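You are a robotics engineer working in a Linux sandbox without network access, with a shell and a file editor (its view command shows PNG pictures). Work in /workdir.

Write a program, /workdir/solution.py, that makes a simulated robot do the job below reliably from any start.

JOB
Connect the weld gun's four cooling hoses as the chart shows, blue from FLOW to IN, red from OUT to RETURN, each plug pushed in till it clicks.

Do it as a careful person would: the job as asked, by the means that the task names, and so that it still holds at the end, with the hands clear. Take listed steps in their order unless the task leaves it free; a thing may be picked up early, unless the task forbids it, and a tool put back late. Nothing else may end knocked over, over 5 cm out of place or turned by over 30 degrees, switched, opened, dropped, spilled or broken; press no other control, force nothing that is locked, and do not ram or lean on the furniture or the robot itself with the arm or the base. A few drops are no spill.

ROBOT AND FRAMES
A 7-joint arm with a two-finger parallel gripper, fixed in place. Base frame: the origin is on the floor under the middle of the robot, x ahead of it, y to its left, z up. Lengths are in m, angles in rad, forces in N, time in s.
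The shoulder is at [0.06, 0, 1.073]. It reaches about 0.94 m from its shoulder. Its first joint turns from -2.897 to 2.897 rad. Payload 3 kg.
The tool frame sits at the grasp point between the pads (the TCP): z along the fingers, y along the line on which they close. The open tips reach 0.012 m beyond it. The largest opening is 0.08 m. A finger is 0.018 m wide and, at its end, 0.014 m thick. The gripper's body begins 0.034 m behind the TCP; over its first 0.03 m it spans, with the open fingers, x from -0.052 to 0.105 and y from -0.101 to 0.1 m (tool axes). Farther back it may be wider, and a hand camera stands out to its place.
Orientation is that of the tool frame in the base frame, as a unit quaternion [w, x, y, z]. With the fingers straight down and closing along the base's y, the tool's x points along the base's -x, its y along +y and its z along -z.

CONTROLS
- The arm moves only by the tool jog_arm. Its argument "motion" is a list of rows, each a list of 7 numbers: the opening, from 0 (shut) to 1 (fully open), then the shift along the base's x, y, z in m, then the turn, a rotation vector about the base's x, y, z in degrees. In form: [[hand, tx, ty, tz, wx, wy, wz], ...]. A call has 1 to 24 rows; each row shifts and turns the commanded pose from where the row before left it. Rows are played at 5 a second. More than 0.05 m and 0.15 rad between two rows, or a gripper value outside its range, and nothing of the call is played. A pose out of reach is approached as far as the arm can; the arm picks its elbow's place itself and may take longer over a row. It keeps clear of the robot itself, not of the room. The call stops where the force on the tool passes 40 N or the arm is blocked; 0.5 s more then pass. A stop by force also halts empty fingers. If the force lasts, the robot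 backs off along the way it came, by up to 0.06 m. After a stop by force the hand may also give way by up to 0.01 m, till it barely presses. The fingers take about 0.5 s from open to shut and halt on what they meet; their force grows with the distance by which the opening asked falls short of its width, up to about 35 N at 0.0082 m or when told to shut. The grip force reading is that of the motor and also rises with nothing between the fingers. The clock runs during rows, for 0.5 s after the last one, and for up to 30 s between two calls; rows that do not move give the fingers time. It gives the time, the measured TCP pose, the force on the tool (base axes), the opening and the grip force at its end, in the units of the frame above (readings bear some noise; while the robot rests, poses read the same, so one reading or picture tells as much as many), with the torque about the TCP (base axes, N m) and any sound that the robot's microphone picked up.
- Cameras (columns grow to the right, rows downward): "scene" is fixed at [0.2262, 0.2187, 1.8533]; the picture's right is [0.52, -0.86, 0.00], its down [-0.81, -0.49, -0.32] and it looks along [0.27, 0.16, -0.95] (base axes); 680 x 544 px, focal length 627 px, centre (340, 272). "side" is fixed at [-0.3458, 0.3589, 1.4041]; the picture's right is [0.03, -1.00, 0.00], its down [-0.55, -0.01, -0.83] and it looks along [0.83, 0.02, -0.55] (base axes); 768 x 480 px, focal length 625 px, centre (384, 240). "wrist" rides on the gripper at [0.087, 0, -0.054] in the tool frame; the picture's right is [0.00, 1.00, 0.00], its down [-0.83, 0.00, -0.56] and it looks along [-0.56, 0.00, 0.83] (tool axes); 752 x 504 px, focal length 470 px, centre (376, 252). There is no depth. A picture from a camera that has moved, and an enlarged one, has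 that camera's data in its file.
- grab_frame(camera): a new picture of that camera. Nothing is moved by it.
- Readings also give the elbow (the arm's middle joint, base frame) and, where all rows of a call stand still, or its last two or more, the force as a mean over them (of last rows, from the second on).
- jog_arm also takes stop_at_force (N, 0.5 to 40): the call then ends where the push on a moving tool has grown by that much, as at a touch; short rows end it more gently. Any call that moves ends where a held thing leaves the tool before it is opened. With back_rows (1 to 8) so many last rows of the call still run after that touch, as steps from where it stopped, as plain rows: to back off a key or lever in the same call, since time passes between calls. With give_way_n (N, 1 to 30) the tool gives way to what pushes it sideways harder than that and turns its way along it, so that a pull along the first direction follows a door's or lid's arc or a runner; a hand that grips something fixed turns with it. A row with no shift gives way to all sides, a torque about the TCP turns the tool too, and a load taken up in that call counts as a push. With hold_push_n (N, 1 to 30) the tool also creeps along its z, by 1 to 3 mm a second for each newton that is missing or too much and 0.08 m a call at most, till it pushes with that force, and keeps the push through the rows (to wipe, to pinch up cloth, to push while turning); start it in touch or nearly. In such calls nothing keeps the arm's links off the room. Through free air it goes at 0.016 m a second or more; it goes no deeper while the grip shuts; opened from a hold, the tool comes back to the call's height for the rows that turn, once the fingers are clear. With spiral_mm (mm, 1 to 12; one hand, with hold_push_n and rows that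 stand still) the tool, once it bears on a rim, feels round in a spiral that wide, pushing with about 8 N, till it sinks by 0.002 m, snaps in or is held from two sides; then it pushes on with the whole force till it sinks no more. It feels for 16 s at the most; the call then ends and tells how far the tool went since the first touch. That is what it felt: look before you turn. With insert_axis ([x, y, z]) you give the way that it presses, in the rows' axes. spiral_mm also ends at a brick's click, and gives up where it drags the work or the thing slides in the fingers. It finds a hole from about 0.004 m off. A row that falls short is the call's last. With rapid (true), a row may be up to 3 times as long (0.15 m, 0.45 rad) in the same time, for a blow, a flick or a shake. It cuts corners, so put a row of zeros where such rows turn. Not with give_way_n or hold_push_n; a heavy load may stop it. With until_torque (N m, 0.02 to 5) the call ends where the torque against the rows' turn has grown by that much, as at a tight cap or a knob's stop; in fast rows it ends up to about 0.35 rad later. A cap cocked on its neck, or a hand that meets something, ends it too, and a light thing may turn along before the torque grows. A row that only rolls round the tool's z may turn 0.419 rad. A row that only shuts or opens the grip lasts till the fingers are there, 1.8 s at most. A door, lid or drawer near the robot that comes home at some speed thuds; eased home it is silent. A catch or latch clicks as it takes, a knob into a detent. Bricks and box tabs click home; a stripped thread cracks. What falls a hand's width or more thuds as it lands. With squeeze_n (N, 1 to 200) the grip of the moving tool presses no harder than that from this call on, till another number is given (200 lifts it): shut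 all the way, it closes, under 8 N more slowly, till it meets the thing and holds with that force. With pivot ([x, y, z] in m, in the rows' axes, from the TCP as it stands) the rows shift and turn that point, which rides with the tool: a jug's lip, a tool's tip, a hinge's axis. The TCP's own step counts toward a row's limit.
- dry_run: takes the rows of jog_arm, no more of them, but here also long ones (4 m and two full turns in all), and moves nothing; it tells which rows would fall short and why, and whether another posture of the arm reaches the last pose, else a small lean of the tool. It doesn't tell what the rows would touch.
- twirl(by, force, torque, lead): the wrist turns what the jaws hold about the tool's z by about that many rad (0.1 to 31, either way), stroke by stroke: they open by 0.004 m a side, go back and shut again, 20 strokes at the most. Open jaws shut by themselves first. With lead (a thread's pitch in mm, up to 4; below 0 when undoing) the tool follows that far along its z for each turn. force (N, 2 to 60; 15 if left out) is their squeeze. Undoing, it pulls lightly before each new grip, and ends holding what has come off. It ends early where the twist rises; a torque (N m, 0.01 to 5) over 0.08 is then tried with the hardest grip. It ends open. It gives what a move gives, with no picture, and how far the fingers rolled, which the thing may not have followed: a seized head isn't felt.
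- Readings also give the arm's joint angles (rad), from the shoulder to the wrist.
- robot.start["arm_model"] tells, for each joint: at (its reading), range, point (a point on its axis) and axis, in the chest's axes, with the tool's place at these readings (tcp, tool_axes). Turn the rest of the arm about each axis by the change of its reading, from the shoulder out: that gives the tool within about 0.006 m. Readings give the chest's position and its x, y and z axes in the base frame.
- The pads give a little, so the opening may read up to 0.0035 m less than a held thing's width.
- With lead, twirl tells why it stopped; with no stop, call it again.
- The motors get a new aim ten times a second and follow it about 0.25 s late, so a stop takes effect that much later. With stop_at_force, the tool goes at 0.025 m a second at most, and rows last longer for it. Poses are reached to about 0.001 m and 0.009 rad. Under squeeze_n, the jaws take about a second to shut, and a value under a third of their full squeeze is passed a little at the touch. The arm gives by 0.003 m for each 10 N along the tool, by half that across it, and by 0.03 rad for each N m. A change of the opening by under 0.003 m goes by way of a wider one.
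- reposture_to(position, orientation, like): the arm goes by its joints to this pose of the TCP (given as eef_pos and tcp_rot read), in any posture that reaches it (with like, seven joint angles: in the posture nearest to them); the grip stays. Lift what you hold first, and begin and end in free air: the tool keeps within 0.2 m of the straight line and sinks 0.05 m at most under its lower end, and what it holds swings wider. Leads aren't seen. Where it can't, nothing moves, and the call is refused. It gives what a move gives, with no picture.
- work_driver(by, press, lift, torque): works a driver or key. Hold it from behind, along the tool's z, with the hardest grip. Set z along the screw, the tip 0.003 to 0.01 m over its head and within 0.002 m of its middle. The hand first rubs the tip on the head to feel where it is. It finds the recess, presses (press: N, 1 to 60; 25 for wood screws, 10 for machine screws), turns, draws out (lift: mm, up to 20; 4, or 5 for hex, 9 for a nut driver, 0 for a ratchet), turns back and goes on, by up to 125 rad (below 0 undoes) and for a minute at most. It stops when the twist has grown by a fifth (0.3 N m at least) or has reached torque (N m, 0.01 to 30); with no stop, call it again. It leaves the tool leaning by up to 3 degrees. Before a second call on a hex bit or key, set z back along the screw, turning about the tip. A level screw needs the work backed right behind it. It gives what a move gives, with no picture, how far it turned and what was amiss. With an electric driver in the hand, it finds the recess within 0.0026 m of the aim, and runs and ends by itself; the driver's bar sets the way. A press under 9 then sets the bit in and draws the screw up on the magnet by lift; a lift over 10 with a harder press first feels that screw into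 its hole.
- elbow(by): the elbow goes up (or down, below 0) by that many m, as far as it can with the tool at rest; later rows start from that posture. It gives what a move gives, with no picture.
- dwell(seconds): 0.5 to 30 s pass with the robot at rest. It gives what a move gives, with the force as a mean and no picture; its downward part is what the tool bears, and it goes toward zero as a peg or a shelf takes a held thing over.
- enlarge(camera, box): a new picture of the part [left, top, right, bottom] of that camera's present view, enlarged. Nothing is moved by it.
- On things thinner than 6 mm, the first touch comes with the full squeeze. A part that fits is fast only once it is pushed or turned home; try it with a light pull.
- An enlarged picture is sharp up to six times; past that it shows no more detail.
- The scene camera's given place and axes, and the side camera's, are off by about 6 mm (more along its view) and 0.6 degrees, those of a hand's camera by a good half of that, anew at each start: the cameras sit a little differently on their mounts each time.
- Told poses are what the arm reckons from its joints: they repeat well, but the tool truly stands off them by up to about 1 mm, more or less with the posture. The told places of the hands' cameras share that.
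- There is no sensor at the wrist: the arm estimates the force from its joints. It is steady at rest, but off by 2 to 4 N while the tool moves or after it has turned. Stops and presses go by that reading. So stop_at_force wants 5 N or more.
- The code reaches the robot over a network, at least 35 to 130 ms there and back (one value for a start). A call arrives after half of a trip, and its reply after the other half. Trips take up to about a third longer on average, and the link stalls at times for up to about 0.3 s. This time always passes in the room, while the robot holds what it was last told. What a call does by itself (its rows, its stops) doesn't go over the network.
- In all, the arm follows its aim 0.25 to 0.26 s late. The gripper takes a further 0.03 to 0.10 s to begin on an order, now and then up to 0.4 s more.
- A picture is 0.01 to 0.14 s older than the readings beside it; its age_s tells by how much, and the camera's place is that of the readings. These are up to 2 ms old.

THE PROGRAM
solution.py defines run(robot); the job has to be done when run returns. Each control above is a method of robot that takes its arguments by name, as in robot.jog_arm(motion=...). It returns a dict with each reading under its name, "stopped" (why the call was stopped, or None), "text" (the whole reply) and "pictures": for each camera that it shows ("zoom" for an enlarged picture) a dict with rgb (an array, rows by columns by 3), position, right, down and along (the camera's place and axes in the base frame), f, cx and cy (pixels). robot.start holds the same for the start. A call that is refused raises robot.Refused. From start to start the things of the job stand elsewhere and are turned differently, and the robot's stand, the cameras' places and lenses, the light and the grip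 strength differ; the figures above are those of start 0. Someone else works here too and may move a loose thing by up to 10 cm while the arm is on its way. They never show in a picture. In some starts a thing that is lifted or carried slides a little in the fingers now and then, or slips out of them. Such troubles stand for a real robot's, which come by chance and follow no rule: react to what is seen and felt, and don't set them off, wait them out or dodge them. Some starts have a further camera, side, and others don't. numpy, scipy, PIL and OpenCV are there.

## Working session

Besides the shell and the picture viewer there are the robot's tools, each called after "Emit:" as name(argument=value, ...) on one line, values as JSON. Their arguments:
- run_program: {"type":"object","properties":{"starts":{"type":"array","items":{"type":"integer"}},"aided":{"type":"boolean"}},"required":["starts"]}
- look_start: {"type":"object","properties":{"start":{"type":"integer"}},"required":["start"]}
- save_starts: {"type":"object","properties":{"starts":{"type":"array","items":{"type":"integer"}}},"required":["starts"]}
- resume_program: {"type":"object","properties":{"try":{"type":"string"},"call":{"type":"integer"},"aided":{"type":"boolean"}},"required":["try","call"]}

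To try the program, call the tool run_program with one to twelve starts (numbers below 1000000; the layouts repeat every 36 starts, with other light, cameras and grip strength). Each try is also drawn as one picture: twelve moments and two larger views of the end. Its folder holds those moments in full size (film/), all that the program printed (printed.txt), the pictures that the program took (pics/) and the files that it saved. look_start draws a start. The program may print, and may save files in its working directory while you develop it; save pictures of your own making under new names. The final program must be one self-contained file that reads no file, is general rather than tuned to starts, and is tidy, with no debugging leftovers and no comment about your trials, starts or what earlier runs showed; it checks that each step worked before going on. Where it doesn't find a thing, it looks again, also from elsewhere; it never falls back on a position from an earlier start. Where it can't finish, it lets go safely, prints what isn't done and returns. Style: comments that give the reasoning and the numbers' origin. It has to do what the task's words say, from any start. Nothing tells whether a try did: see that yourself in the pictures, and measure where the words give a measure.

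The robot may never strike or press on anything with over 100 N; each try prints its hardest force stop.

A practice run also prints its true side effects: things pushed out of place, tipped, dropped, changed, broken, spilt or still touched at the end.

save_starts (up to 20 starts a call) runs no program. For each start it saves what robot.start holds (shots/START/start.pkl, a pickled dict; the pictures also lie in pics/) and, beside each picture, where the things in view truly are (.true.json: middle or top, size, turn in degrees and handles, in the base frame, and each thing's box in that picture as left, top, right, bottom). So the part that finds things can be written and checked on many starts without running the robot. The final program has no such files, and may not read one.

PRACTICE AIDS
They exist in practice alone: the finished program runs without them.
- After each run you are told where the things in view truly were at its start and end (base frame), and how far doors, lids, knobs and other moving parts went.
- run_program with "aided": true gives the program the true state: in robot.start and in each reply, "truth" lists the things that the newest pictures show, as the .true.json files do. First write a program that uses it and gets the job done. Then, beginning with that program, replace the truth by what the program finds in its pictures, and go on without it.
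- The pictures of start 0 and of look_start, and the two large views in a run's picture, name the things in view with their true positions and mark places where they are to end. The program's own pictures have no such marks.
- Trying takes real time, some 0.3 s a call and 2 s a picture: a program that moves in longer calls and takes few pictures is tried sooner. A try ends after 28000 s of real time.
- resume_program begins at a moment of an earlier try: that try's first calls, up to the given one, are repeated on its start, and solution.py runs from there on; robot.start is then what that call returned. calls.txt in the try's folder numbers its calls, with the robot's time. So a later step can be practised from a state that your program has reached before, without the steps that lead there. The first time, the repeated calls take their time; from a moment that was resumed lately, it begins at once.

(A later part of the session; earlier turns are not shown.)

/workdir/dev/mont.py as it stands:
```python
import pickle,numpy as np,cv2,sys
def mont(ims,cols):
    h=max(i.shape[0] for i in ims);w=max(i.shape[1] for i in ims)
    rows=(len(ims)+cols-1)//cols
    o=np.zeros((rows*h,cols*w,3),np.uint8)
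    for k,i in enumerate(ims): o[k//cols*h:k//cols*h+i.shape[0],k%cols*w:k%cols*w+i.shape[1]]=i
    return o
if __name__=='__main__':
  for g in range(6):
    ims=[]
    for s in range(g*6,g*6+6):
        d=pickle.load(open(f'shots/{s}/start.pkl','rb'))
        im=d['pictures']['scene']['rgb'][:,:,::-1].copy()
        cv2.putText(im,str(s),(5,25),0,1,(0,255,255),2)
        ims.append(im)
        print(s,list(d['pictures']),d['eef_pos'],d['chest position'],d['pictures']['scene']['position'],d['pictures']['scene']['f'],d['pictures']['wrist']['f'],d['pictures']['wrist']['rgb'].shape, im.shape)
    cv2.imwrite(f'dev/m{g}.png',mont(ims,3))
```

View /workdir/dev/v.png

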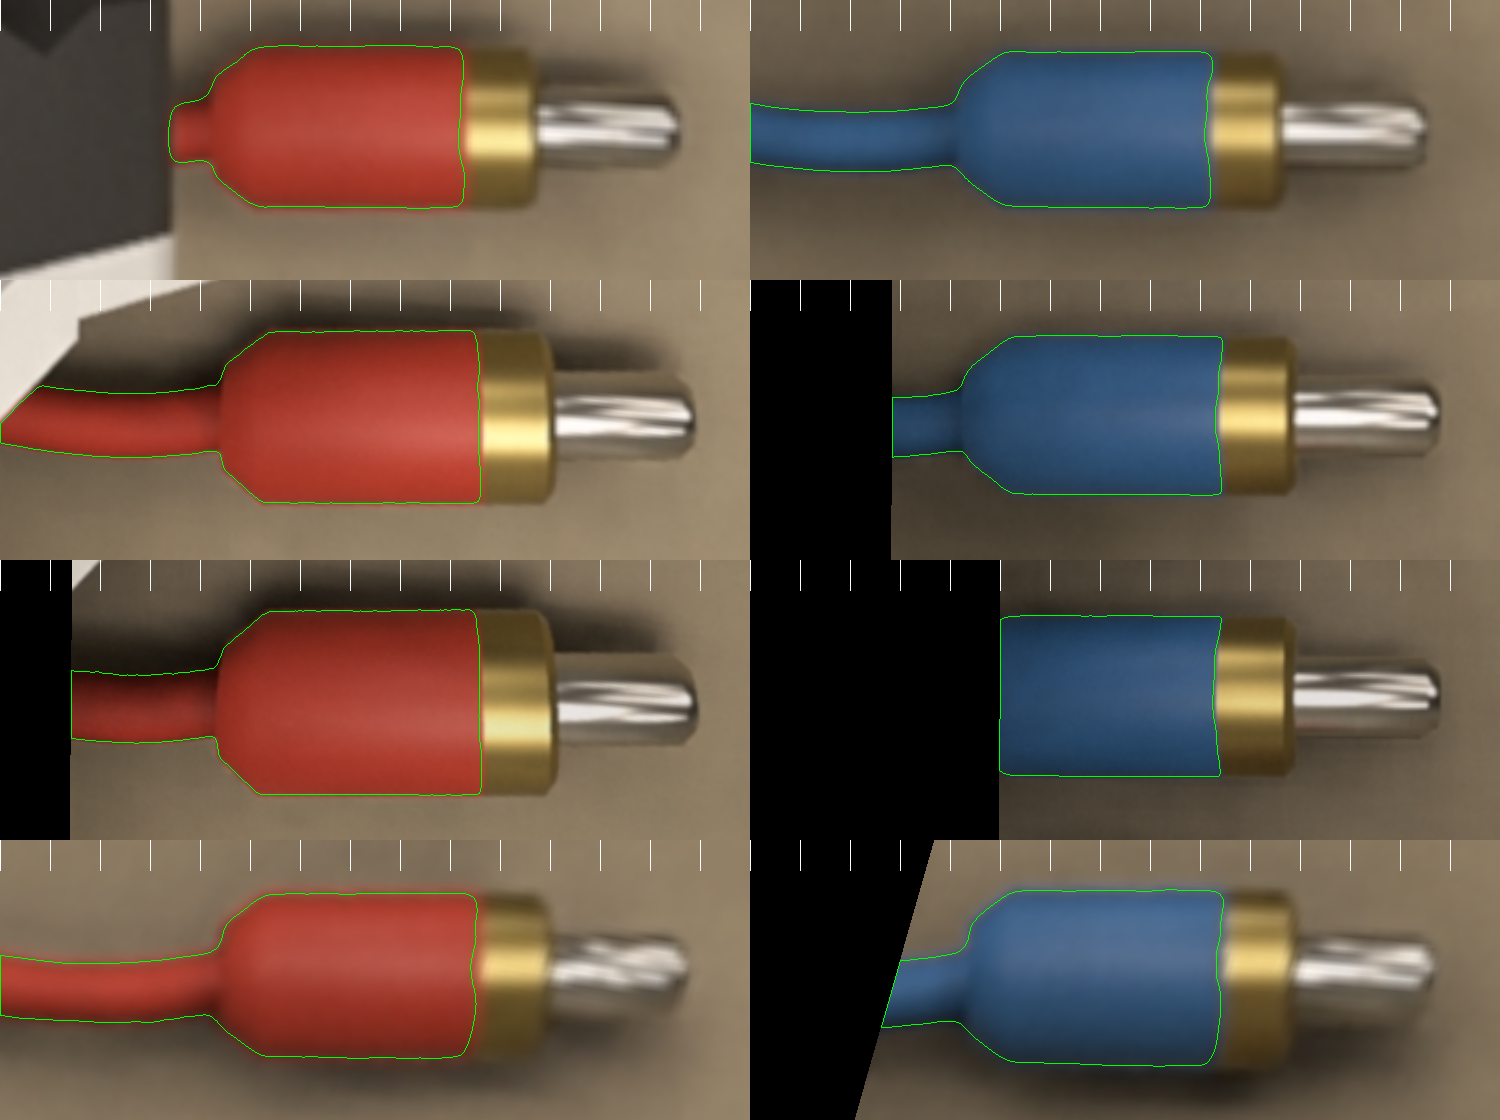

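```bash
cd /workdir && ls . dev src runs && cat src/10_geometry.py src/20_view.py
```

```text
.:
dev
pics
runs
shots
solution.py
src
start0

dev:
base.py
coarse.py
ld.py
lib.py
m0.png
m1.png
m2.png
m3.png
m4.png
m5.png
mm.py
mont.py
surv.pkl
t1.py
t2.py
t3.py
t4.py
t5.py
t6.py
t7.py
t8.py
tr.py
v.png
v1.png

runs:
003_start0
004_start0
005_start0
006_start0
007_start10
007_start11
007_start14
007_start16
007_start2
007_start25
007_start28
007_start29
007_start3
007_start5
007_start6
007_start8

src:
10_geometry.py
20_view.py
30_sockets.py
40_plugs.py
import itertools

import cv2
import numpy as np
from scipy import ndimage
from scipy.optimize import least_squares
from scipy.spatial.transform import Rotation

# ---------------------------------------------------------------- dimensions
# From the robot's description.
SHOULDER = np.array([0.06, 0.0, 1.073])
FULL_OPENING = 0.08
LENS = np.array([0.087, 0.0, -0.054])                 # hand camera, tool frame
LENS_AXES = np.array([[0.0, 1.0, 0.0], [-0.8269, 0.0, -0.5623], [-0.5623, 0.0, 0.8269]]).T
# The arm's foot, 0.333 under the shoulder, is about level with the bench. This only
# serves the first look; after it the bench's height follows from the sockets.
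FOOT_LEVEL = SHOULDER[2] - 0.333

# Parts, measured in triangulated close-ups. A plug's place is the middle of the face
# of its brass collar, which meets the socket's top when the plug is home. Along its
# axis the nipple runs from 0 to NIPPLE, the collar back to -COLLAR, the coloured
# sleeve on to -PLUG_BACK.
PLUG_RADIUS, HOSE_RADIUS = 0.008, 0.004
NIPPLE, COLLAR, PLUG_BACK = 0.015, 0.008, 0.033
SLEEVE_STEPS = ((PLUG_RADIUS, 0.030), (0.006, PLUG_BACK), (HOSE_RADIUS, 1.0))   # radius, reach
SOCKET_RADIUS = 0.011
MANIFOLD_PITCH = (0.072, 0.064)                       # port 1 to port 2, FLOW to RETURN
SOCKET_HEIGHT = {"FLOW": 0.061, "RETURN": 0.061, "transformer": 0.083, "gun": 0.067}

UP = np.array([0.0, 0.0, 1.0])


class Trouble(Exception):
    """A step didn't work; the message says what was seen or felt."""


# ------------------------------------------------------------------ geometry
def unit(v):
    v = np.asarray(v, float)
    return v / np.linalg.norm(v, axis=-1, keepdims=True)


def norm(v):
    return np.linalg.norm(v, axis=-1)


def level(degrees):
    """The level unit vector of that bearing."""
    return np.array([np.cos(np.radians(degrees)), np.sin(np.radians(degrees)), 0.0])


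def bearing(v):
    return float(np.degrees(np.arctan2(v[1], v[0])))


def wrap(degrees):
    return (degrees + 180.0) % 360.0 - 180.0


def turn(axis, degrees):
    return Rotation.from_rotvec(unit(axis) * np.radians(degrees)).as_matrix()


def rotvec(matrix):
    return Rotation.from_matrix(matrix).as_rotvec()


def angle(a, b):
    return float(np.degrees(np.arccos(np.clip(unit(a) @ unit(b), -1, 1))))


def at_height(point, z):
    return np.array([point[0], point[1], z])


def ramp(x, low, high):
    return np.clip((x - low) / (high - low), 0.0, 1.0)


# ------------------------------------------------------------------ pictures
def log_chroma(rgb):
    """log(R/G), log(G/B) and log G. The ratios don't change with brightness; the
    blur and the offset keep the grain of dark pixels out of them."""
    logs = np.log(cv2.GaussianBlur(np.asarray(rgb, np.float32), (0, 0), 0.6) + 8.0)
    return logs[..., 0] - logs[..., 1], logs[..., 1] - logs[..., 2], logs[..., 1]


def colour_cast(rgb):
    """A camera's cast, from a picture that the bench top (0.06, 0.17) mostly fills."""
    a, b, light = log_chroma(rgb)
    lit = light > np.percentile(light, 70) - 0.4
    return float(np.median(a[lit]) - 0.06), float(np.median(b[lit]) - 0.17)


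class View:
    """A picture, its camera and maps (0 to 1) of how red, blue and brass it is.

    In log chroma the parts lie at: blue (-0.5, -0.35), red (0.9, 0.2), brass
    (0.12, 0.5), copper (0.5, 0.5), bench (0.06, 0.17). The ramps run between these.
    """

    def __init__(self, picture, cast=(0.0, 0.0), mount=np.zeros(6)):
        self.f = picture["f"]
        self.centre = np.array([picture["cx"], picture["cy"]]) - 0.5   # of pixel indices
        self.told_place = np.array(picture["position"], float)
        self.told_axes = np.array([picture["right"], picture["down"], picture["along"]], float).T
        self.remount(mount)
        a, b, self.light = log_chroma(picture["rgb"])
        a, b = a - np.float32(cast[0]), b - np.float32(cast[1])
        self.yellow = b - np.abs(a - 0.1)
        self.maps = {"blue": ramp(-a - b, 0.05, 0.55), "red": ramp(a - b, 0.14, 0.5),
                     "brass": ramp(self.yellow, 0.2, 0.38), "seen": np.ones_like(a)}

    def remount(self, mount):
        """Corrects the told camera by a shift and a turn in its own axes."""
        self.place = self.told_place + self.told_axes @ mount[:3]
        self.axes = self.told_axes @ Rotation.from_rotvec(mount[3:]).as_matrix()

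    def pixels(self, points):
        local = (points - self.place) @ self.axes
        return self.centre + self.f * local[..., :2] / np.maximum(local[..., 2:], 1e-3)

    def rays(self, pixels):
        slopes = (np.asarray(pixels, float) - self.centre) / self.f
        return unit(slopes @ self.axes[:, :2].T + self.axes[:, 2])

    def on_level(self, pixels, z):
        rays = self.rays(pixels)
        return self.place + rays * (z - self.place[2]) / np.minimum(rays[..., 2:], -0.02)

    def sample(self, image, points):
        """The image (or the map of that name) where these points show; 0 outside."""
        image = self.maps[image] if isinstance(image, str) else image
        uv = self.pixels(points)
        return ndimage.map_coordinates(image, [uv[..., 1].ravel(), uv[..., 0].ravel()],
                                       order=1).reshape(uv.shape[:-1])


def hose_strip(view):
    """Rough middle and facing of the strip of bench where the hoses lie, or None."""
    kernel = np.ones((21, 21), np.uint8)              # drops wide red or blue things
    thin = sum(cv2.morphologyEx(view.maps[c], cv2.MORPH_TOPHAT, kernel) for c in ("red", "blue"))
    points = view.on_level(np.argwhere(thin > 0.8)[:, ::-1], FOOT_LEVEL)
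    points = points[norm((points - SHOULDER)[:, :2]) < 0.9]
    cells = np.unique(np.round(points / 0.015), axis=0) * 0.015
    if len(cells) < 25:                               # less than one hose
        return None
    _, facing, offset = max((np.sum(np.abs(cells @ level(a) - o) < 0.07), a, o)
                            for a in range(-180, 180, 3) for o in np.arange(0.25, 0.9, 0.02))
    ahead, right = level(facing), level(facing - 90)
    cells = cells[np.abs(cells @ ahead - offset) < 0.07]
    middle = ahead * np.mean(cells @ ahead) + right * np.mean(np.percentile(cells @ right, [3, 97]))
    return at_height(middle, FOOT_LEVEL), facing
```

```bash
cd /workdir && cat src/30_sockets.py src/40_plugs.py
```

```text
# ------------------------------------------------------------------- sockets
def socket_marks(view, z):
    """Empty sockets in a view, as (pixel of the bore, colour of the band).

    The view is redrawn from above at about the sockets' height z, where a socket's
    top is a brass ring (radii 5 to 10 mm) round a bore that isn't brass.
    """
    cell = 0.001
    middle = view.on_level(view.centre, z)
    steps = np.arange(-0.36, 0.36, cell)
    grid = middle + np.stack([*np.meshgrid(steps, steps), np.zeros((len(steps),) * 2)], -1)
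    yellow = np.minimum(view.sample(view.yellow, grid), 0.45)
    dy, dx = np.mgrid[-9:10, -9:10] * cell
    radius, sector = np.hypot(dx, dy), np.floor(np.arctan2(dy, dx) / np.pi * 3) % 6

    def mean_over(part):
        return cv2.filter2D(yellow, -1, (part / part.sum()).astype(np.float32))

    ring = (radius > 0.006) & (radius < 0.0083)
    weakest = np.min([mean_over(ring & (sector == k)) for k in range(6)], axis=0)
    score = np.minimum(weakest - 0.1, weakest - mean_over(radius < 0.003))
    marks = []
    for i, j in np.argwhere((score > 0.12) & (score == ndimage.maximum_filter(score, 15))):
        bore = grid[i, j]
        # The bore's middle, to a fraction of a pixel: the centroid of what isn't brass.
        disc = np.stack([dx, dy, 0 * dx], -1)[radius < 0.009] * 0.75
        for _ in range(5):
            weight = 1 - ramp(view.sample(view.yellow, bore + disc), 0.4 * weakest[i, j], 0.85 * weakest[i, j])
            bore = bore + weight @ disc / (weight.sum() + 1e-6)
        # The band is 4 to 14 mm under the top; look at the side that faces the camera.
        facing = bearing(view.place - bore)
        band = np.array([bore + SOCKET_RADIUS * level(facing + a) - UP * down
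                         for a in (-35, 0, 35) for down in (0.007, 0.009, 0.011)])
        share, colour = max((view.sample(c, band).mean(), c) for c in ("red", "blue"))
        marks.append((view.pixels(bore), colour if share > 0.4 else None))
    return marks


def name_sockets(points, colours):
    """Names the eight sockets among rough sightings, or returns None.

    The manifold is the rectangle with two blue FLOW and two red RETURN sockets. Seen
    from FLOW's side, as the chart is drawn, its ports 1 and the transformer are on the
    left, its ports 2 and the gun arm on the right. On both units IN is blue, OUT red.
    """
    groups = []
    for point, colour in zip(points, colours):
        near = [g for g in groups if g[0] == colour and norm(np.mean(g[1], 0) - point) < 0.022]
        if near:
            near[0][1].append(point)
        elif colour:
            groups.append((colour, [point]))
    blue, red = ([np.mean(g[1], 0) for g in groups if g[0] == c] for c in ("blue", "red"))
    for flow1, flow2 in itertools.permutations(blue, 2):
        if abs(norm(flow2 - flow1) - MANIFOLD_PITCH[0]) > 0.008 or len(red) < 4:
            continue
        right = unit(flow2 - flow1)
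        ahead = np.cross(UP, right)
        found = {"FLOW 1": flow1, "FLOW 2": flow2}
        for port in "12":
            wanted = found["FLOW " + port] + ahead * MANIFOLD_PITCH[1]
            found.update({"RETURN " + port: p for p in red if norm(p - wanted) < 0.012})
        middle = (flow1 + flow2 + ahead * MANIFOLD_PITCH[1]) / 2
        for inlet, outlet in itertools.product(blue, red):
            side = ((inlet + outlet) / 2 - middle) @ right
            if 0.04 < norm(inlet - outlet) < 0.08 and abs(side) > 0.1:
                unit_name, way = ("gun", right) if side > 0 else ("transformer", -ahead)
                if angle(outlet - inlet, way) < 30:
                    found[unit_name + " IN"], found[unit_name + " OUT"] = inlet, outlet
        if len(found) == 8:
            return found
    return None


def adjust(sightings, rough):
    """Fits the sockets and the hand camera's mounting to all (view, marks) at once.

    Views from several bearings and heights separate the two. Returns the sockets, the
    mounting and the least number of views that agree on any one socket.
    """
    names = list(rough)
    fit = np.concatenate([np.zeros(6)] + [rough[n] for n in names])
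    for gate in (0.02, 0.004):                        # m; the second round drops strays
        pairs = []
        for view, marks in sightings:
            view.remount(fit[:6])
            for pixel, _ in marks:
                misses = norm(np.cross(fit[6:].reshape(-1, 3) - view.place, view.rays(pixel)))
                if misses.min() < gate:
                    pairs.append((view, int(misses.argmin()), pixel))

        def errors(x, begin=fit, pairs=pairs):
            for view, _ in sightings:
                view.remount(x[:6])
            places = x[6:].reshape(-1, 3)
            # Marks are good to 0.4 px; the mounting is told to about 4 mm and 0.4 degrees.
            return np.concatenate([(view.pixels(places[k]) - pixel) / 0.4 for view, k, pixel in pairs]
                                  + [x[:3] / 0.004, x[3:6] / 0.007, (x[6:] - begin[6:]) / 0.05])

        fit = least_squares(errors, fit, loss="soft_l1", x_scale=0.001).x
    for view, _ in sightings:
        view.remount(fit[:6])
    support = min(sum(k == n for _, k, _ in pairs) for n in range(len(names)))
    return dict(zip(names, fit[6:].reshape(-1, 3))), fit[:6], support


# --------------------------------------------------------------------- plugs
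class Plug:
    """A plug's colour, place (see above), the way its tip points, and how well it showed."""

    def __init__(self, colour, place, way, score=1.0):
        self.colour, self.place, self.way, self.score = colour, place, way, score

    def along(self, distance):
        return self.place + np.multiply.outer(distance, self.way)


def plug_score(view, colour, place, way):
    """How much like a plug (up to 1) each of these poses looks in a view.

    A plug is twice as thick as its hose, and ends in brass. Two hoses side by side
    lack the brass, a socket's band the length.
    """
    side = unit(np.cross(way, view.place - place) + 1e-9)
    near = np.cross(side, way)

    def mean(name, spots):
        t, s, n = np.array(spots).T[..., None]
        points = place[..., None, :] + t * way[..., None, :] + s * side[..., None, :] + n * near[..., None, :]
        return view.sample(name, points).mean(-1)

    sleeve = mean(colour, [(t, s, n) for t in (-0.011, -0.019, -0.027)
                           for s, n in ((-0.0058, 0.0055), (0, 0.008), (0.0058, 0.0055))])
    collar = mean("brass", [(-0.004, s, 0.007) for s in (-0.0045, 0, 0.0045)])
    flanks = mean(colour, [(t, s, 0) for t in (-0.012, -0.026) for s in (-0.011, 0.011)])
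    hose = mean(colour, [(-0.037, 0, 0.004), (-0.044, 0, 0.004)])
    return sleeve ** 2 * (0.3 + 0.7 * np.minimum(collar * 1.5, 1)) * (1 - 0.5 * flanks) * (0.6 + 0.4 * hose)


def fit_plug(views, plug, bench_z):
    """Fits the outline of the sleeve and of the hose's root to the colour maps."""
    other = "red" if plug.colour == "blue" else "blue"
    across = unit(np.cross(plug.way, UP + 1e-3))
    turns = np.array([across, np.cross(plug.way, across)])
    patches = []
    for view in views:
        ends = view.pixels(plug.along(np.array([-0.004, -0.032])))
        reach = view.f * 0.013 / norm(plug.place - view.place)
        low = np.maximum(ends.min(0) - reach, 0).astype(int)
        high = np.minimum(ends.max(0) + reach, view.light.shape[::-1]).astype(int)
        uv = np.mgrid[low[0]:high[0], low[1]:high[1]].reshape(2, -1).T
        span = ends[1] - ends[0]
        share = np.clip((uv - ends[0]) @ span / (span @ span + 1e-9), 0, 1)
        uv = uv[norm(uv - ends[0] - share[:, None] * span) < reach]
        uv = uv[view.maps[other][uv[:, 1], uv[:, 0]] < 0.5]       # another hose may hide it
        patches.append((view, view.rays(uv), view.maps[plug.colour][uv[:, 1], uv[:, 0]]))

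    def pose(x):
        return plug.place + x[:3], unit(plug.way + x[3:] @ turns)

    def errors(x):
        place, way = pose(x)
        # One view tells the distance poorly; then it counts that a plug rests on the bench.
        lowest = min(place[2] + way[2] * NIPPLE - 0.002, place[2] - way[2] * 0.02 - PLUG_RADIUS)
        out = [[(lowest - bench_z) / 0.01], x[3:] / 0.3]
        for view, rays, seen in patches:
            # For each ray: its distance from the axis, and where along the axis it passes.
            offset, cos = view.place - place, rays @ way
            sin = np.sqrt(np.maximum(1 - cos ** 2, 0.02))
            miss = np.abs(rays @ np.cross(way, offset)) / sin
            passes = (offset @ way - cos * (rays @ offset)) / sin ** 2

            def run(radius):
                """How far along the axis a ray goes from that radius to where it passes."""
                return np.sqrt(np.maximum(radius ** 2 - miss ** 2, 0)) * cos / sin

            depth = np.max([np.minimum(radius - miss, sin * (passes + np.abs(run(radius)) + back))
                            for radius, back in SLEEVE_STEPS], axis=0)
            depth = np.minimum(depth, sin * (run(PLUG_RADIUS) - passes - COLLAR))
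            out.append(0.5 + 0.5 * np.tanh(depth * view.f / norm(offset)) - seen)
        return np.concatenate(out)

    fit = least_squares(errors, np.zeros(5), x_scale=[0.001] * 3 + [0.05] * 2, loss="soft_l1",
                        f_scale=0.5, max_nfev=30)
    return Plug(plug.colour, *pose(fit.x))


def find_plugs(views, colour, bench_z, wanted=lambda point: True):
    """The plugs of one colour that these views show, lying, leaning or hanging."""
    heights = bench_z + np.array([8, 15, 22, 29, 37, 46, 56, 67, 79, 92, 106, 122, 140]) / 1000
    ways = np.array([level(a) * np.cos(dip) - UP * np.sin(dip)
                     for a in range(0, 360, 15) for dip in np.radians([-20, 0, 25, 50, 75])])

    def judge(place, way):
        """Mean score in the views that have the whole plug in frame, and which these are."""
        framed = np.array([v.sample("seen", place) * v.sample("seen", place - way * 0.04) > 0.99
                           for v in views])
        scores = np.array([plug_score(v, colour, place, way) for v in views])
        # The 0.15 makes a pose that two views bear out count for more than one seen once.
        return (scores * framed).sum(0) / (framed.sum(0) + 0.15), framed

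    plugs = []
    for view in views:
        # Seeds are the thickest places of the colour's area.
        thickness = cv2.distanceTransform((view.maps[colour] > 0.5).astype(np.uint8), cv2.DIST_L2, 5)
        peaks = np.argwhere((thickness > 3) & (thickness == ndimage.maximum_filter(thickness, 9)))
        tried = []
        for row, column in sorted(peaks, key=lambda p: -thickness[p[0], p[1]]):
            pixel, size = np.array([column, row]), thickness[row, column]
            middles = np.array([view.on_level(pixel, z) for z in heights])
            radii = size * ((middles - view.place) @ view.axes[:, 2]) / view.f
            middles = np.array([m for m, r in zip(middles, radii) if 0.006 < r < 0.0135 and wanted(m)])
            known = tried + [view.pixels(p.along(-0.02)) for p in plugs if p.score > 0.7]
            if not len(middles) or any(norm(pixel - k) < 1.3 * size for k in known):
                continue
            tried.append(pixel)
            places = middles[:, None, None] + np.array([0.014, 0.02, 0.026])[:, None, None] * ways
            all_ways = np.broadcast_to(ways, places.shape).reshape(-1, 3)
            places = places.reshape(-1, 3)
            afloat = np.abs(places[:, 2] - bench_z - 0.01)        # breaks ties toward the bench
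            best = np.argmax(judge(places, all_ways)[0] - afloat - 0.03 * np.abs(all_ways[:, 2]))
            plug = Plug(colour, places[best], all_ways[best])
            for least in (0.3, 0.4):
                score, framed = judge(plug.place, plug.way)
                if score > least:
                    plug = fit_plug([v for v, ok in zip(views, framed) if ok], plug, bench_z)
            plug.score = float(judge(plug.place, plug.way)[0])
            if plug.score > 0.45:
                plugs.append(plug)
    kept = []
    for plug in sorted(plugs, key=lambda p: -p.score):
        if all(norm(plug.along(-0.02) - p.along(-0.02)) > 0.012 for p in kept):
            kept.append(plug)
    return kept
```

```bash
cd /workdir && cat solution.py | tail -n 150; echo -----; cat dev/base.py; echo -----; cat dev/ld.py dev/lib.py dev/t7.py dev/t4.py dev/mm.py
```

```text
import numpy as np, cv2, pickle, json
from scipy.spatial.transform import Rotation as Rot
UP=np.array([0,0,1.])
def unit(v): v=np.asarray(v,float); return v/np.linalg.norm(v)
def ray(p,u,v): return unit(np.array(p['along'])+np.array(p['right'])*(u-p['cx'])/p['f']+np.array(p['down'])*(v-p['cy'])/p['f'])
def onz(p,u,v,z):
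    r=ray(p,u,v);o=np.array(p['position']);return o+r*(z-o[2])/r[2]
def proj(p,X):
    d=np.asarray(X)-np.array(p['position']);z=d@np.array(p['along'])
    return np.stack([p['cx']+p['f']*(d@np.array(p['right']))/z,p['cy']+p['f']*(d@np.array(p['down']))/z],-1)
def frame(x,z):
    z=unit(z);x=unit(x-z*(x@z));return np.stack([x,np.cross(z,x),z],1)
def azv(a): a=np.radians(a);return np.array([np.cos(a),np.sin(a),0])
class Arm:
    def __init__(s,robot):
        s.r=robot;s.last=robot.start;s.hand=min(1,robot.start['width']/0.08)
    @property
    def p(s): return np.array(s.last['eef_pos'])
    @property
    def R(s):
        q=s.last['tcp_rot'];return Rot.from_quat([q[1],q[2],q[3],q[0]]).as_matrix()
    def jog(s,rows,**k):
        s.last=s.r.jog_arm(motion=[[float(x) for x in r] for r in rows],**k);return s.last
    def move(s,p,R=None,step=.045,turn=.14,**k):
        R=s.R if R is None else R
        d=np.array(p)-s.p;w=Rot.from_matrix(R@s.R.T).as_rotvec()
        n=int(max(1,np.ceil(np.linalg.norm(d)/step),np.ceil(np.linalg.norm(w)/turn)))
        rows=[[s.hand,*(d/n),*np.degrees(w/n)]]*n
        for i in range(0,n,24):
            s.jog(rows[i:i+24],**k)
            if s.last['stopped']: print('STOP',s.last['stopped']);break
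        print('move err',np.round((s.p-p)*1000,1),np.round(np.degrees(Rot.from_matrix(R@s.R.T).magnitude()),2),'q',s.last['joint angles'],'F',s.last['force'],'w',s.last['width'],'t',s.last['time'])
    def grip(s,w,**k):
        s.hand=w/.08;s.jog([[s.hand,0,0,0,0,0,0]]*2,**k);print('grip',s.last['width'],s.last['gripper_force'])
    def pic(s,c='wrist'): return s.r.grab_frame(camera=c)['pictures'][c]
    def zoom(s,c,X,r):
        p=s.r.start['pictures'][c] if not hasattr(s,'cams') else s.cams[c];u,v=proj(p,X);h=r*p['f']/np.linalg.norm(X-p['position'])
        H,W=p['rgb'].shape[:2]
        try: return s.r.enlarge(camera=c,box=[int(max(0,u-h)),int(max(0,v-h)),int(min(W,u+h)),int(min(H,v+h))])
        except Exception as e: print('zoom',e)
    def look(s,X,az,elev,dist):
        # camera sits at azimuth az from the target
        h=azv(az);e=np.radians(elev);al=-(h*np.cos(e)+UP*np.sin(e));up=h*np.sin(e)-UP*np.cos(e)
        x=.827*up-.562*al;z=.562*up+.827*al
        R=frame(x,z);s.move(X-al*dist-R@[.087,0,-.054],R);return s.pic()
def colours(rgb):
    L=np.log(cv2.GaussianBlur(rgb.astype(np.float32),(0,0),.7)+12)
    r,g,b=L[...,0],L[...,1],L[...,2]
    return (b-r),(r-g)-1.5*np.maximum(g-b-.15,0)
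def rough(start):
    pts=[]
    for c,p in start['pictures'].items():
        if c!='scene': continue
        bl,rd=colours(p['rgb']);k=np.ones((21,21),np.uint8)
        m=((cv2.morphologyEx(bl,cv2.MORPH_TOPHAT,k)>.55)&(bl>.35))|((cv2.morphologyEx(rd,cv2.MORPH_TOPHAT,k)>.5)&(rd>.55))
        v,u=np.nonzero(m)
        r=p['along']+np.outer((u-p['cx'])/p['f'],p['right'])+np.outer((v-p['cy'])/p['f'],p['down'])
        r=r[r[:,2]<-.1];X=p['position']+r*((.745-p['position'][2])/r[:,2:])
        X=X[np.hypot(X[:,0]-.06,X[:,1])<.9]
        pts.append(np.unique(np.round(X[:,:2]/.015),axis=0)*.015)
    X=np.vstack(pts)
    best=max(((np.sum(abs(X@azv(a)[:2]-o)<.07),a,o) for a in range(-180,180,3) for o in np.arange(.25,.9,.02)))
    n=azv(best[1])[:2];Y=X[abs(X@n-best[2])<.07];t=np.array([n[1],-n[0]]);s=Y@t
    return np.r_[n*np.mean(Y@n)+t*np.mean(np.percentile(s,[3,97])),.745],best[1]
def run(robot):
    a=Arm(robot);a.hand=0
    import io,contextlib
    with contextlib.redirect_stdout(io.StringIO()):
        c,az=rough(robot.start);v=azv(az);u=azv(az-90)
        for k in (-1,0,1): a.look(c+v*.07+u*k*.17,az+180,66,.44)
        M=c+v*.17+UP*.055
        a.look(M+u*.1,az+180+55,58,.3)
        a.look(M-u*.1,az+180+55,58,.3)
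        a.look(M,az+180,42,.3)
        a.look(M-u*.1,az+180-55,58,.3)
        a.look(M+u*.1,az+180-55,58,.3)
-----
import numpy as np, cv2, pickle, json
from scipy.spatial.transform import Rotation as Rot
UP=np.array([0,0,1.])
def unit(v): v=np.asarray(v,float); return v/np.linalg.norm(v)
def ray(p,u,v): return unit(np.array(p['along'])+np.array(p['right'])*(u-p['cx'])/p['f']+np.array(p['down'])*(v-p['cy'])/p['f'])
def onz(p,u,v,z):
    r=ray(p,u,v);o=np.array(p['position']);return o+r*(z-o[2])/r[2]
def proj(p,X):
    d=np.asarray(X)-np.array(p['position']);z=d@np.array(p['along'])
    return np.stack([p['cx']+p['f']*(d@np.array(p['right']))/z,p['cy']+p['f']*(d@np.array(p['down']))/z],-1)
def frame(x,z):
    z=unit(z);x=unit(x-z*(x@z));return np.stack([x,np.cross(z,x),z],1)
def azv(a): a=np.radians(a);return np.array([np.cos(a),np.sin(a),0])
class Arm:
    def __init__(s,robot):
        s.r=robot;s.last=robot.start;s.hand=min(1,robot.start['width']/0.08)
    @property
    def p(s): return np.array(s.last['eef_pos'])
    @property
    def R(s):
        q=s.last['tcp_rot'];return Rot.from_quat([q[1],q[2],q[3],q[0]]).as_matrix()
    def jog(s,rows,**k):
        s.last=s.r.jog_arm(motion=[[float(x) for x in r] for r in rows],**k);return s.last
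    def move(s,p,R=None,step=.045,turn=.14,**k):
        R=s.R if R is None else R
        d=np.array(p)-s.p;w=Rot.from_matrix(R@s.R.T).as_rotvec()
        n=int(max(1,np.ceil(np.linalg.norm(d)/step),np.ceil(np.linalg.norm(w)/turn)))
        rows=[[s.hand,*(d/n),*np.degrees(w/n)]]*n
        for i in range(0,n,24):
            s.jog(rows[i:i+24],**k)
            if s.last['stopped']: print('STOP',s.last['stopped']);break
        print('move err',np.round((s.p-p)*1000,1),np.round(np.degrees(Rot.from_matrix(R@s.R.T).magnitude()),2),'q',s.last['joint angles'],'F',s.last['force'],'w',s.last['width'],'t',s.last['time'])
    def grip(s,w,**k):
        s.hand=w/.08;s.jog([[s.hand,0,0,0,0,0,0]]*2,**k);print('grip',s.last['width'],s.last['gripper_force'])
    def pic(s,c='wrist'): return s.r.grab_frame(camera=c)['pictures'][c]
    def zoom(s,c,X,r):
        p=s.r.start['pictures'][c] if not hasattr(s,'cams') else s.cams[c];u,v=proj(p,X);h=r*p['f']/np.linalg.norm(X-p['position'])
        H,W=p['rgb'].shape[:2]
        try: return s.r.enlarge(camera=c,box=[int(max(0,u-h)),int(max(0,v-h)),int(min(W,u+h)),int(min(H,v+h))])
        except Exception as e: print('zoom',e)
    def look(s,X,az,elev,dist):
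        # camera sits at azimuth az from the target
        h=azv(az);e=np.radians(elev);al=-(h*np.cos(e)+UP*np.sin(e));up=h*np.sin(e)-UP*np.cos(e)
        x=.827*up-.562*al;z=.562*up+.827*al
        R=frame(x,z);s.move(X-al*dist-R@[.087,0,-.054],R);return s.pic()
-----
import json,cv2,numpy as np,glob
def load(d,i):
    f=sorted(glob.glob(f'{d}/pics/{i}*.png'))[0]
    return loadf(f)
def loadf(f):
    p=json.load(open(f[:-4]+'.json'))
    p={k:(np.array(v) if isinstance(v,list) else v) for k,v in p.items()};p['rgb']=cv2.imread(f)[:,:,::-1].copy();p['name']=f;return p
import glob,sys,pickle,json,re,os
sys.path.insert(0,'dev')
for _f in sorted(glob.glob('src/[0-8]*.py')): exec(compile(open(_f).read(),_f,'exec'))
from ld import load,loadf
from mont import mont
np.set_printoptions(suppress=True,linewidth=200)
exec(open('dev/lib.py').read())
import time
out=pickle.load(open('dev/surv.pkl','rb'))
for d in sorted(glob.glob('runs/007_*')):
    n=int(d.split('start')[1])
    P=[loadf(f) for f in sorted(glob.glob(d+'/pics/*wrist.png'))[1:]]
    s,mt,cast=out[d];V=[View(p,cast,mt) for p in P[:3]]
    T={tuple(t['centre']):t for cc in ['scene','side'] for t in json.load(open(f'shots/{n}/pics/000_{cc}.true.json'))['things'] if 'plug' in t['name']}
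    t0=time.time();o=[]
    for c in ('red','blue'):
        for p in find_plugs(V,c,s['FLOW 1'][2]-.061):
            t=min(T.values(),key=lambda t:norm(t['centre']-p.along(-.008)))
            o.append('%.2f%s y%.0f d%.0f'%(p.score,str(np.round((p.along(-.008)-t['centre'])*1000).astype(int).tolist()).replace(' ',''),(bearing(p.way)-t['yaw'])%180-90,90-angle(p.way,-UP)))
    print(n,len(o),'%.1fs'%(time.time()-t0),' | '.join(o))
v=View(pickle.load(open('shots/0/start.pkl','rb'))['pictures']['side'])
for px,z in [((177,88),1.005),((345,41),1.005),((240,240),.74),((393,168),.74)]: print((v.on_level(px,z)-[.858,.589,0])@level(49))
exec(open('dev/lib.py').read())
import time
out={}
for d in sorted(glob.glob('runs/007_*')):
    t=time.time()
    P=[loadf(f) for f in sorted(glob.glob(d+'/pics/*wrist.png'))[1:]]
    cast=colour_cast(P[1]['rgb']);V=[View(p,cast) for p in P]
    S=[(v,socket_marks(v,.807)) for v in V]
    pts=[v.on_level(px,.807) for v,m in S[:3] for px,c in m];cols=[c for v,m in S[:3] for px,c in m]
    r=name_sockets(pts,cols)
    print(d,[len(m) for v,m in S],np.round(cast,2),round(time.time()-t,1))
    if r is None: print('FAIL');continue
    s,mt,sup=adjust(S,r);X=np.array(list(s.values()))
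    e=[min(norm(v.pixels(X)-px)) for v,m in S for px,c in m];e=np.array(e)
    M=np.mean([s[k] for k in s if k[0] in 'FR'],0);u=unit((s['FLOW 2']+s['RETURN 2']-s['FLOW 1']-s['RETURN 1'])*[1,1,0]);B=np.array([u,np.cross(UP,u),UP])
    print('  ',(mt*1000).round(1),sup,'rms',np.sqrt(np.mean(e[e<3]**2)).round(2),(e>=3).sum(),M.round(4),round(bearing(u)+90,1),*[(B@(s[k]-M)*1000).round().astype(int) for k in ['transformer IN','transformer OUT','gun IN','gun OUT']])
    out[d]=(s,mt,cast)
pickle.dump(out,open('dev/surv.pkl','wb'))
import sys,cv2,glob,numpy as np
sys.path.insert(0,'dev')
from mont import mont
# usage: mm.py rundir cols scale ids...
d=sys.argv[1];cols=int(sys.argv[2]);sc=float(sys.argv[3]);ims=[]
for i in sys.argv[4:]:
    for f in sorted(glob.glob(f'{d}/pics/{i}*.png')) or sorted(glob.glob(f'{d}/{i}*')):
        im=cv2.imread(f);im=cv2.resize(im,None,fx=sc,fy=sc,interpolation=cv2.INTER_AREA);cv2.putText(im,f.split('/')[-1][:-4],(3,14),0,.5,(0,255,255),1);ims.append(im)
cv2.imwrite('dev/v.png',mont(ims,cols))
```

```bash
cd /workdir && ls runs/004_start0 runs/004_start0/pics | head -80; cat runs/004_start0/calls.txt | cut -c1-200 | head -70; python3 dev/mm.py runs/007_start2 3 0.7 001 002 003 004 005 006
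```

```text
runs/004_start0:
calls.txt
film
film.png
pics
printed.txt
solution.py

runs/004_start0/pics:
000_scene.json
000_scene.png
000_side.json
000_side.png
000_wrist.json
000_wrist.png
004_zoom.json
004_zoom.png
006_zoom.json
006_zoom.png
009_zoom.json
009_zoom.png
013_zoom.json
013_zoom.png
017_zoom.json
017_zoom.png
024_zoom.json
024_zoom.png
027_side.json
027_side.png
029_side.json
029_side.png
030_wrist.json
030_wrist.png
032_zoom.json
032_zoom.png
050_zoom.json
050_zoom.png
054_wrist.json
054_wrist.png
056_scene.json
056_scene.png
057_side.json
057_side.png
1 3.1 s jog_arm
2 6.3 s jog_arm
3 6.3 s enlarge
4 10.1 s jog_arm
5 10.2 s enlarge
6 11.9 s jog_arm
7 12.0 s enlarge
8 15.0 s jog_arm
9 17.1 s jog_arm
10 17.1 s enlarge
11 19.1 s jog_arm
12 22.1 s jog_arm
13 22.2 s enlarge
14 25.6 s jog_arm
15 26.8 s jog_arm
16 27.7 s jog_arm
17 28.9 s jog_arm
18 30.3 s jog_arm
19 30.4 s enlarge
20 34.6 s jog_arm
21 34.6 s grab_frame
22 36.4 s jog_arm
23 36.5 s grab_frame
24 36.6 s grab_frame
25 37.5 s jog_arm
26 37.5 s enlarge
27 38.7 s jog_arm
28 39.9 s jog_arm
29 41.1 s jog_arm
30 42.3 s jog_arm
31 43.5 s jog_arm
32 44.6 s jog_arm
33 45.8 s jog_arm
34 47.0 s jog_arm
35 48.2 s jog_arm
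36 49.4 s jog_arm
37 50.5 s jog_arm
38 51.7 s jog_arm
39 52.9 s jog_arm
40 54.1 s jog_arm
41 54.2 s enlarge
42 55.8 s jog_arm
43 56.8 s jog_arm
44 56.8 s grab_frame
45 60.1 s jog_arm
46 60.1 s grab_frame
47 60.2 s grab_frame
```

View /workdir/dev/v.png

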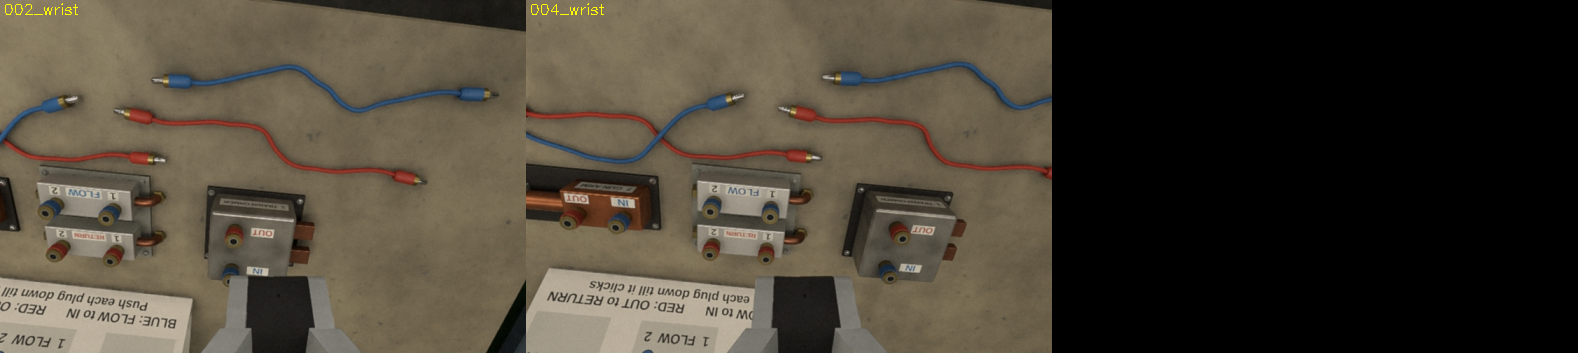

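```bash
cd /workdir && python3 dev/mm.py runs/004_start0 3 0.7 024 030 032 029 054 057; cat runs/004_start0/solution.py | tail -n 45; cat runs/004_start0/pics/032_zoom.json
```

```text
def run(robot):
    a=Arm(robot)
    c=robot.start['pictures']['side']
    X=c['position']+c['along']*.7+c['down']*.06
    a.move([.4,.3,1.1])
    a.move(X,frame(c['right'],c['down']));a.zoom('side',a.p-a.R[:,2]*.07,.14)
    a.hand=.4
    a.move(X,frame(-c['along'],c['down']));a.zoom('side',a.p-a.R[:,2]*.07,.14)
    a.move(X,frame(-c['along']+c['right'],c['down']));a.zoom('side',a.p-a.R[:,2]*.01,.05)
    a.move([.3,.4,1.1],frame(azv(135),-UP))
    a.move(X,frame(c['along']-c['right']*.2,c['down']));a.zoom('side',a.p-a.R[:,2]*.07,.14)
    a.hand=1
    a.move([.45,.35,1.0],frame(azv(135),-UP))
    a.move([.45,.35,1.0],frame(azv(225),-UP))
    robot.enlarge(camera='wrist',box=[40,370,240,504])
    c=np.array([.582,.284,.748]);d=unit(c-[.8,-.004,.748])
    g=c-d*.010+UP*.008
    th=np.radians(45)
    R=frame(np.cos(th)*d+np.sin(th)*UP,np.sin(th)*d-np.cos(th)*UP)
    a.hand=.4
    a.move(g+UP*.12,R)
    a.move(g+UP*.01,R)
    a.move(g,R,stop_at_force=8)
    a.grip(0);
    a.move(g+UP*.14,R)
    robot.enlarge(camera='wrist',box=[256,270,496,430])
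    h=azv(255)
    R3=frame(-np.cos(th)*UP+np.sin(th)*h,-np.sin(th)*UP-np.cos(th)*h)
    a.move(g+UP*.14,R3);a.pic('side')
    S=np.array([0.6862,0.4941,0.801])
    a.move(S+UP*.07+h*.008,R3);a.pic('side')
    t=robot.grab_frame(camera='wrist')['truth']
    t=min((x for x in t if 'plug' in x['name']),key=lambda x:np.linalg.norm(x['centre']-a.p));print(t,a.p)
    a.move(a.p+S+UP*.027-t['centre'],R3)
    robot.enlarge(camera='wrist',box=[226,200,526,400])
    for i in range(14):
        r=a.jog([[0,0,0,-.002,0,0,0],[0]*7,[0]*7])
        print(r['eef_pos'],r.get('mean force'),r['moment'],r['stopped'],[l for l in r['text'].split('\n') if 'ound' in l or 'lick' in l])
        if r['force'][2]>32 or r['stopped']: break
    print(r['text'])
    robot.enlarge(camera='wrist',box=[226,200,526,400])
    a.grip(.035)
    a.move(a.p-R3[:,2]*.06,R3);a.pic()
    a.move([.4,.0,1.05],frame(azv(200),-UP))
    a.pic('scene');print(robot.grab_frame(camera='side')['truth'][-3:])
{"position": [0.6592, 0.3915, 0.8168], "right": [-0.9653, 0.2613, 0.0047], "down": [0.0547, 0.1842, 0.9814], "along": [0.2555, 0.9475, -0.1921], "f": 1176.8, "cx": 376.0, "cy": 131.7, "age_s": 0.026}
```

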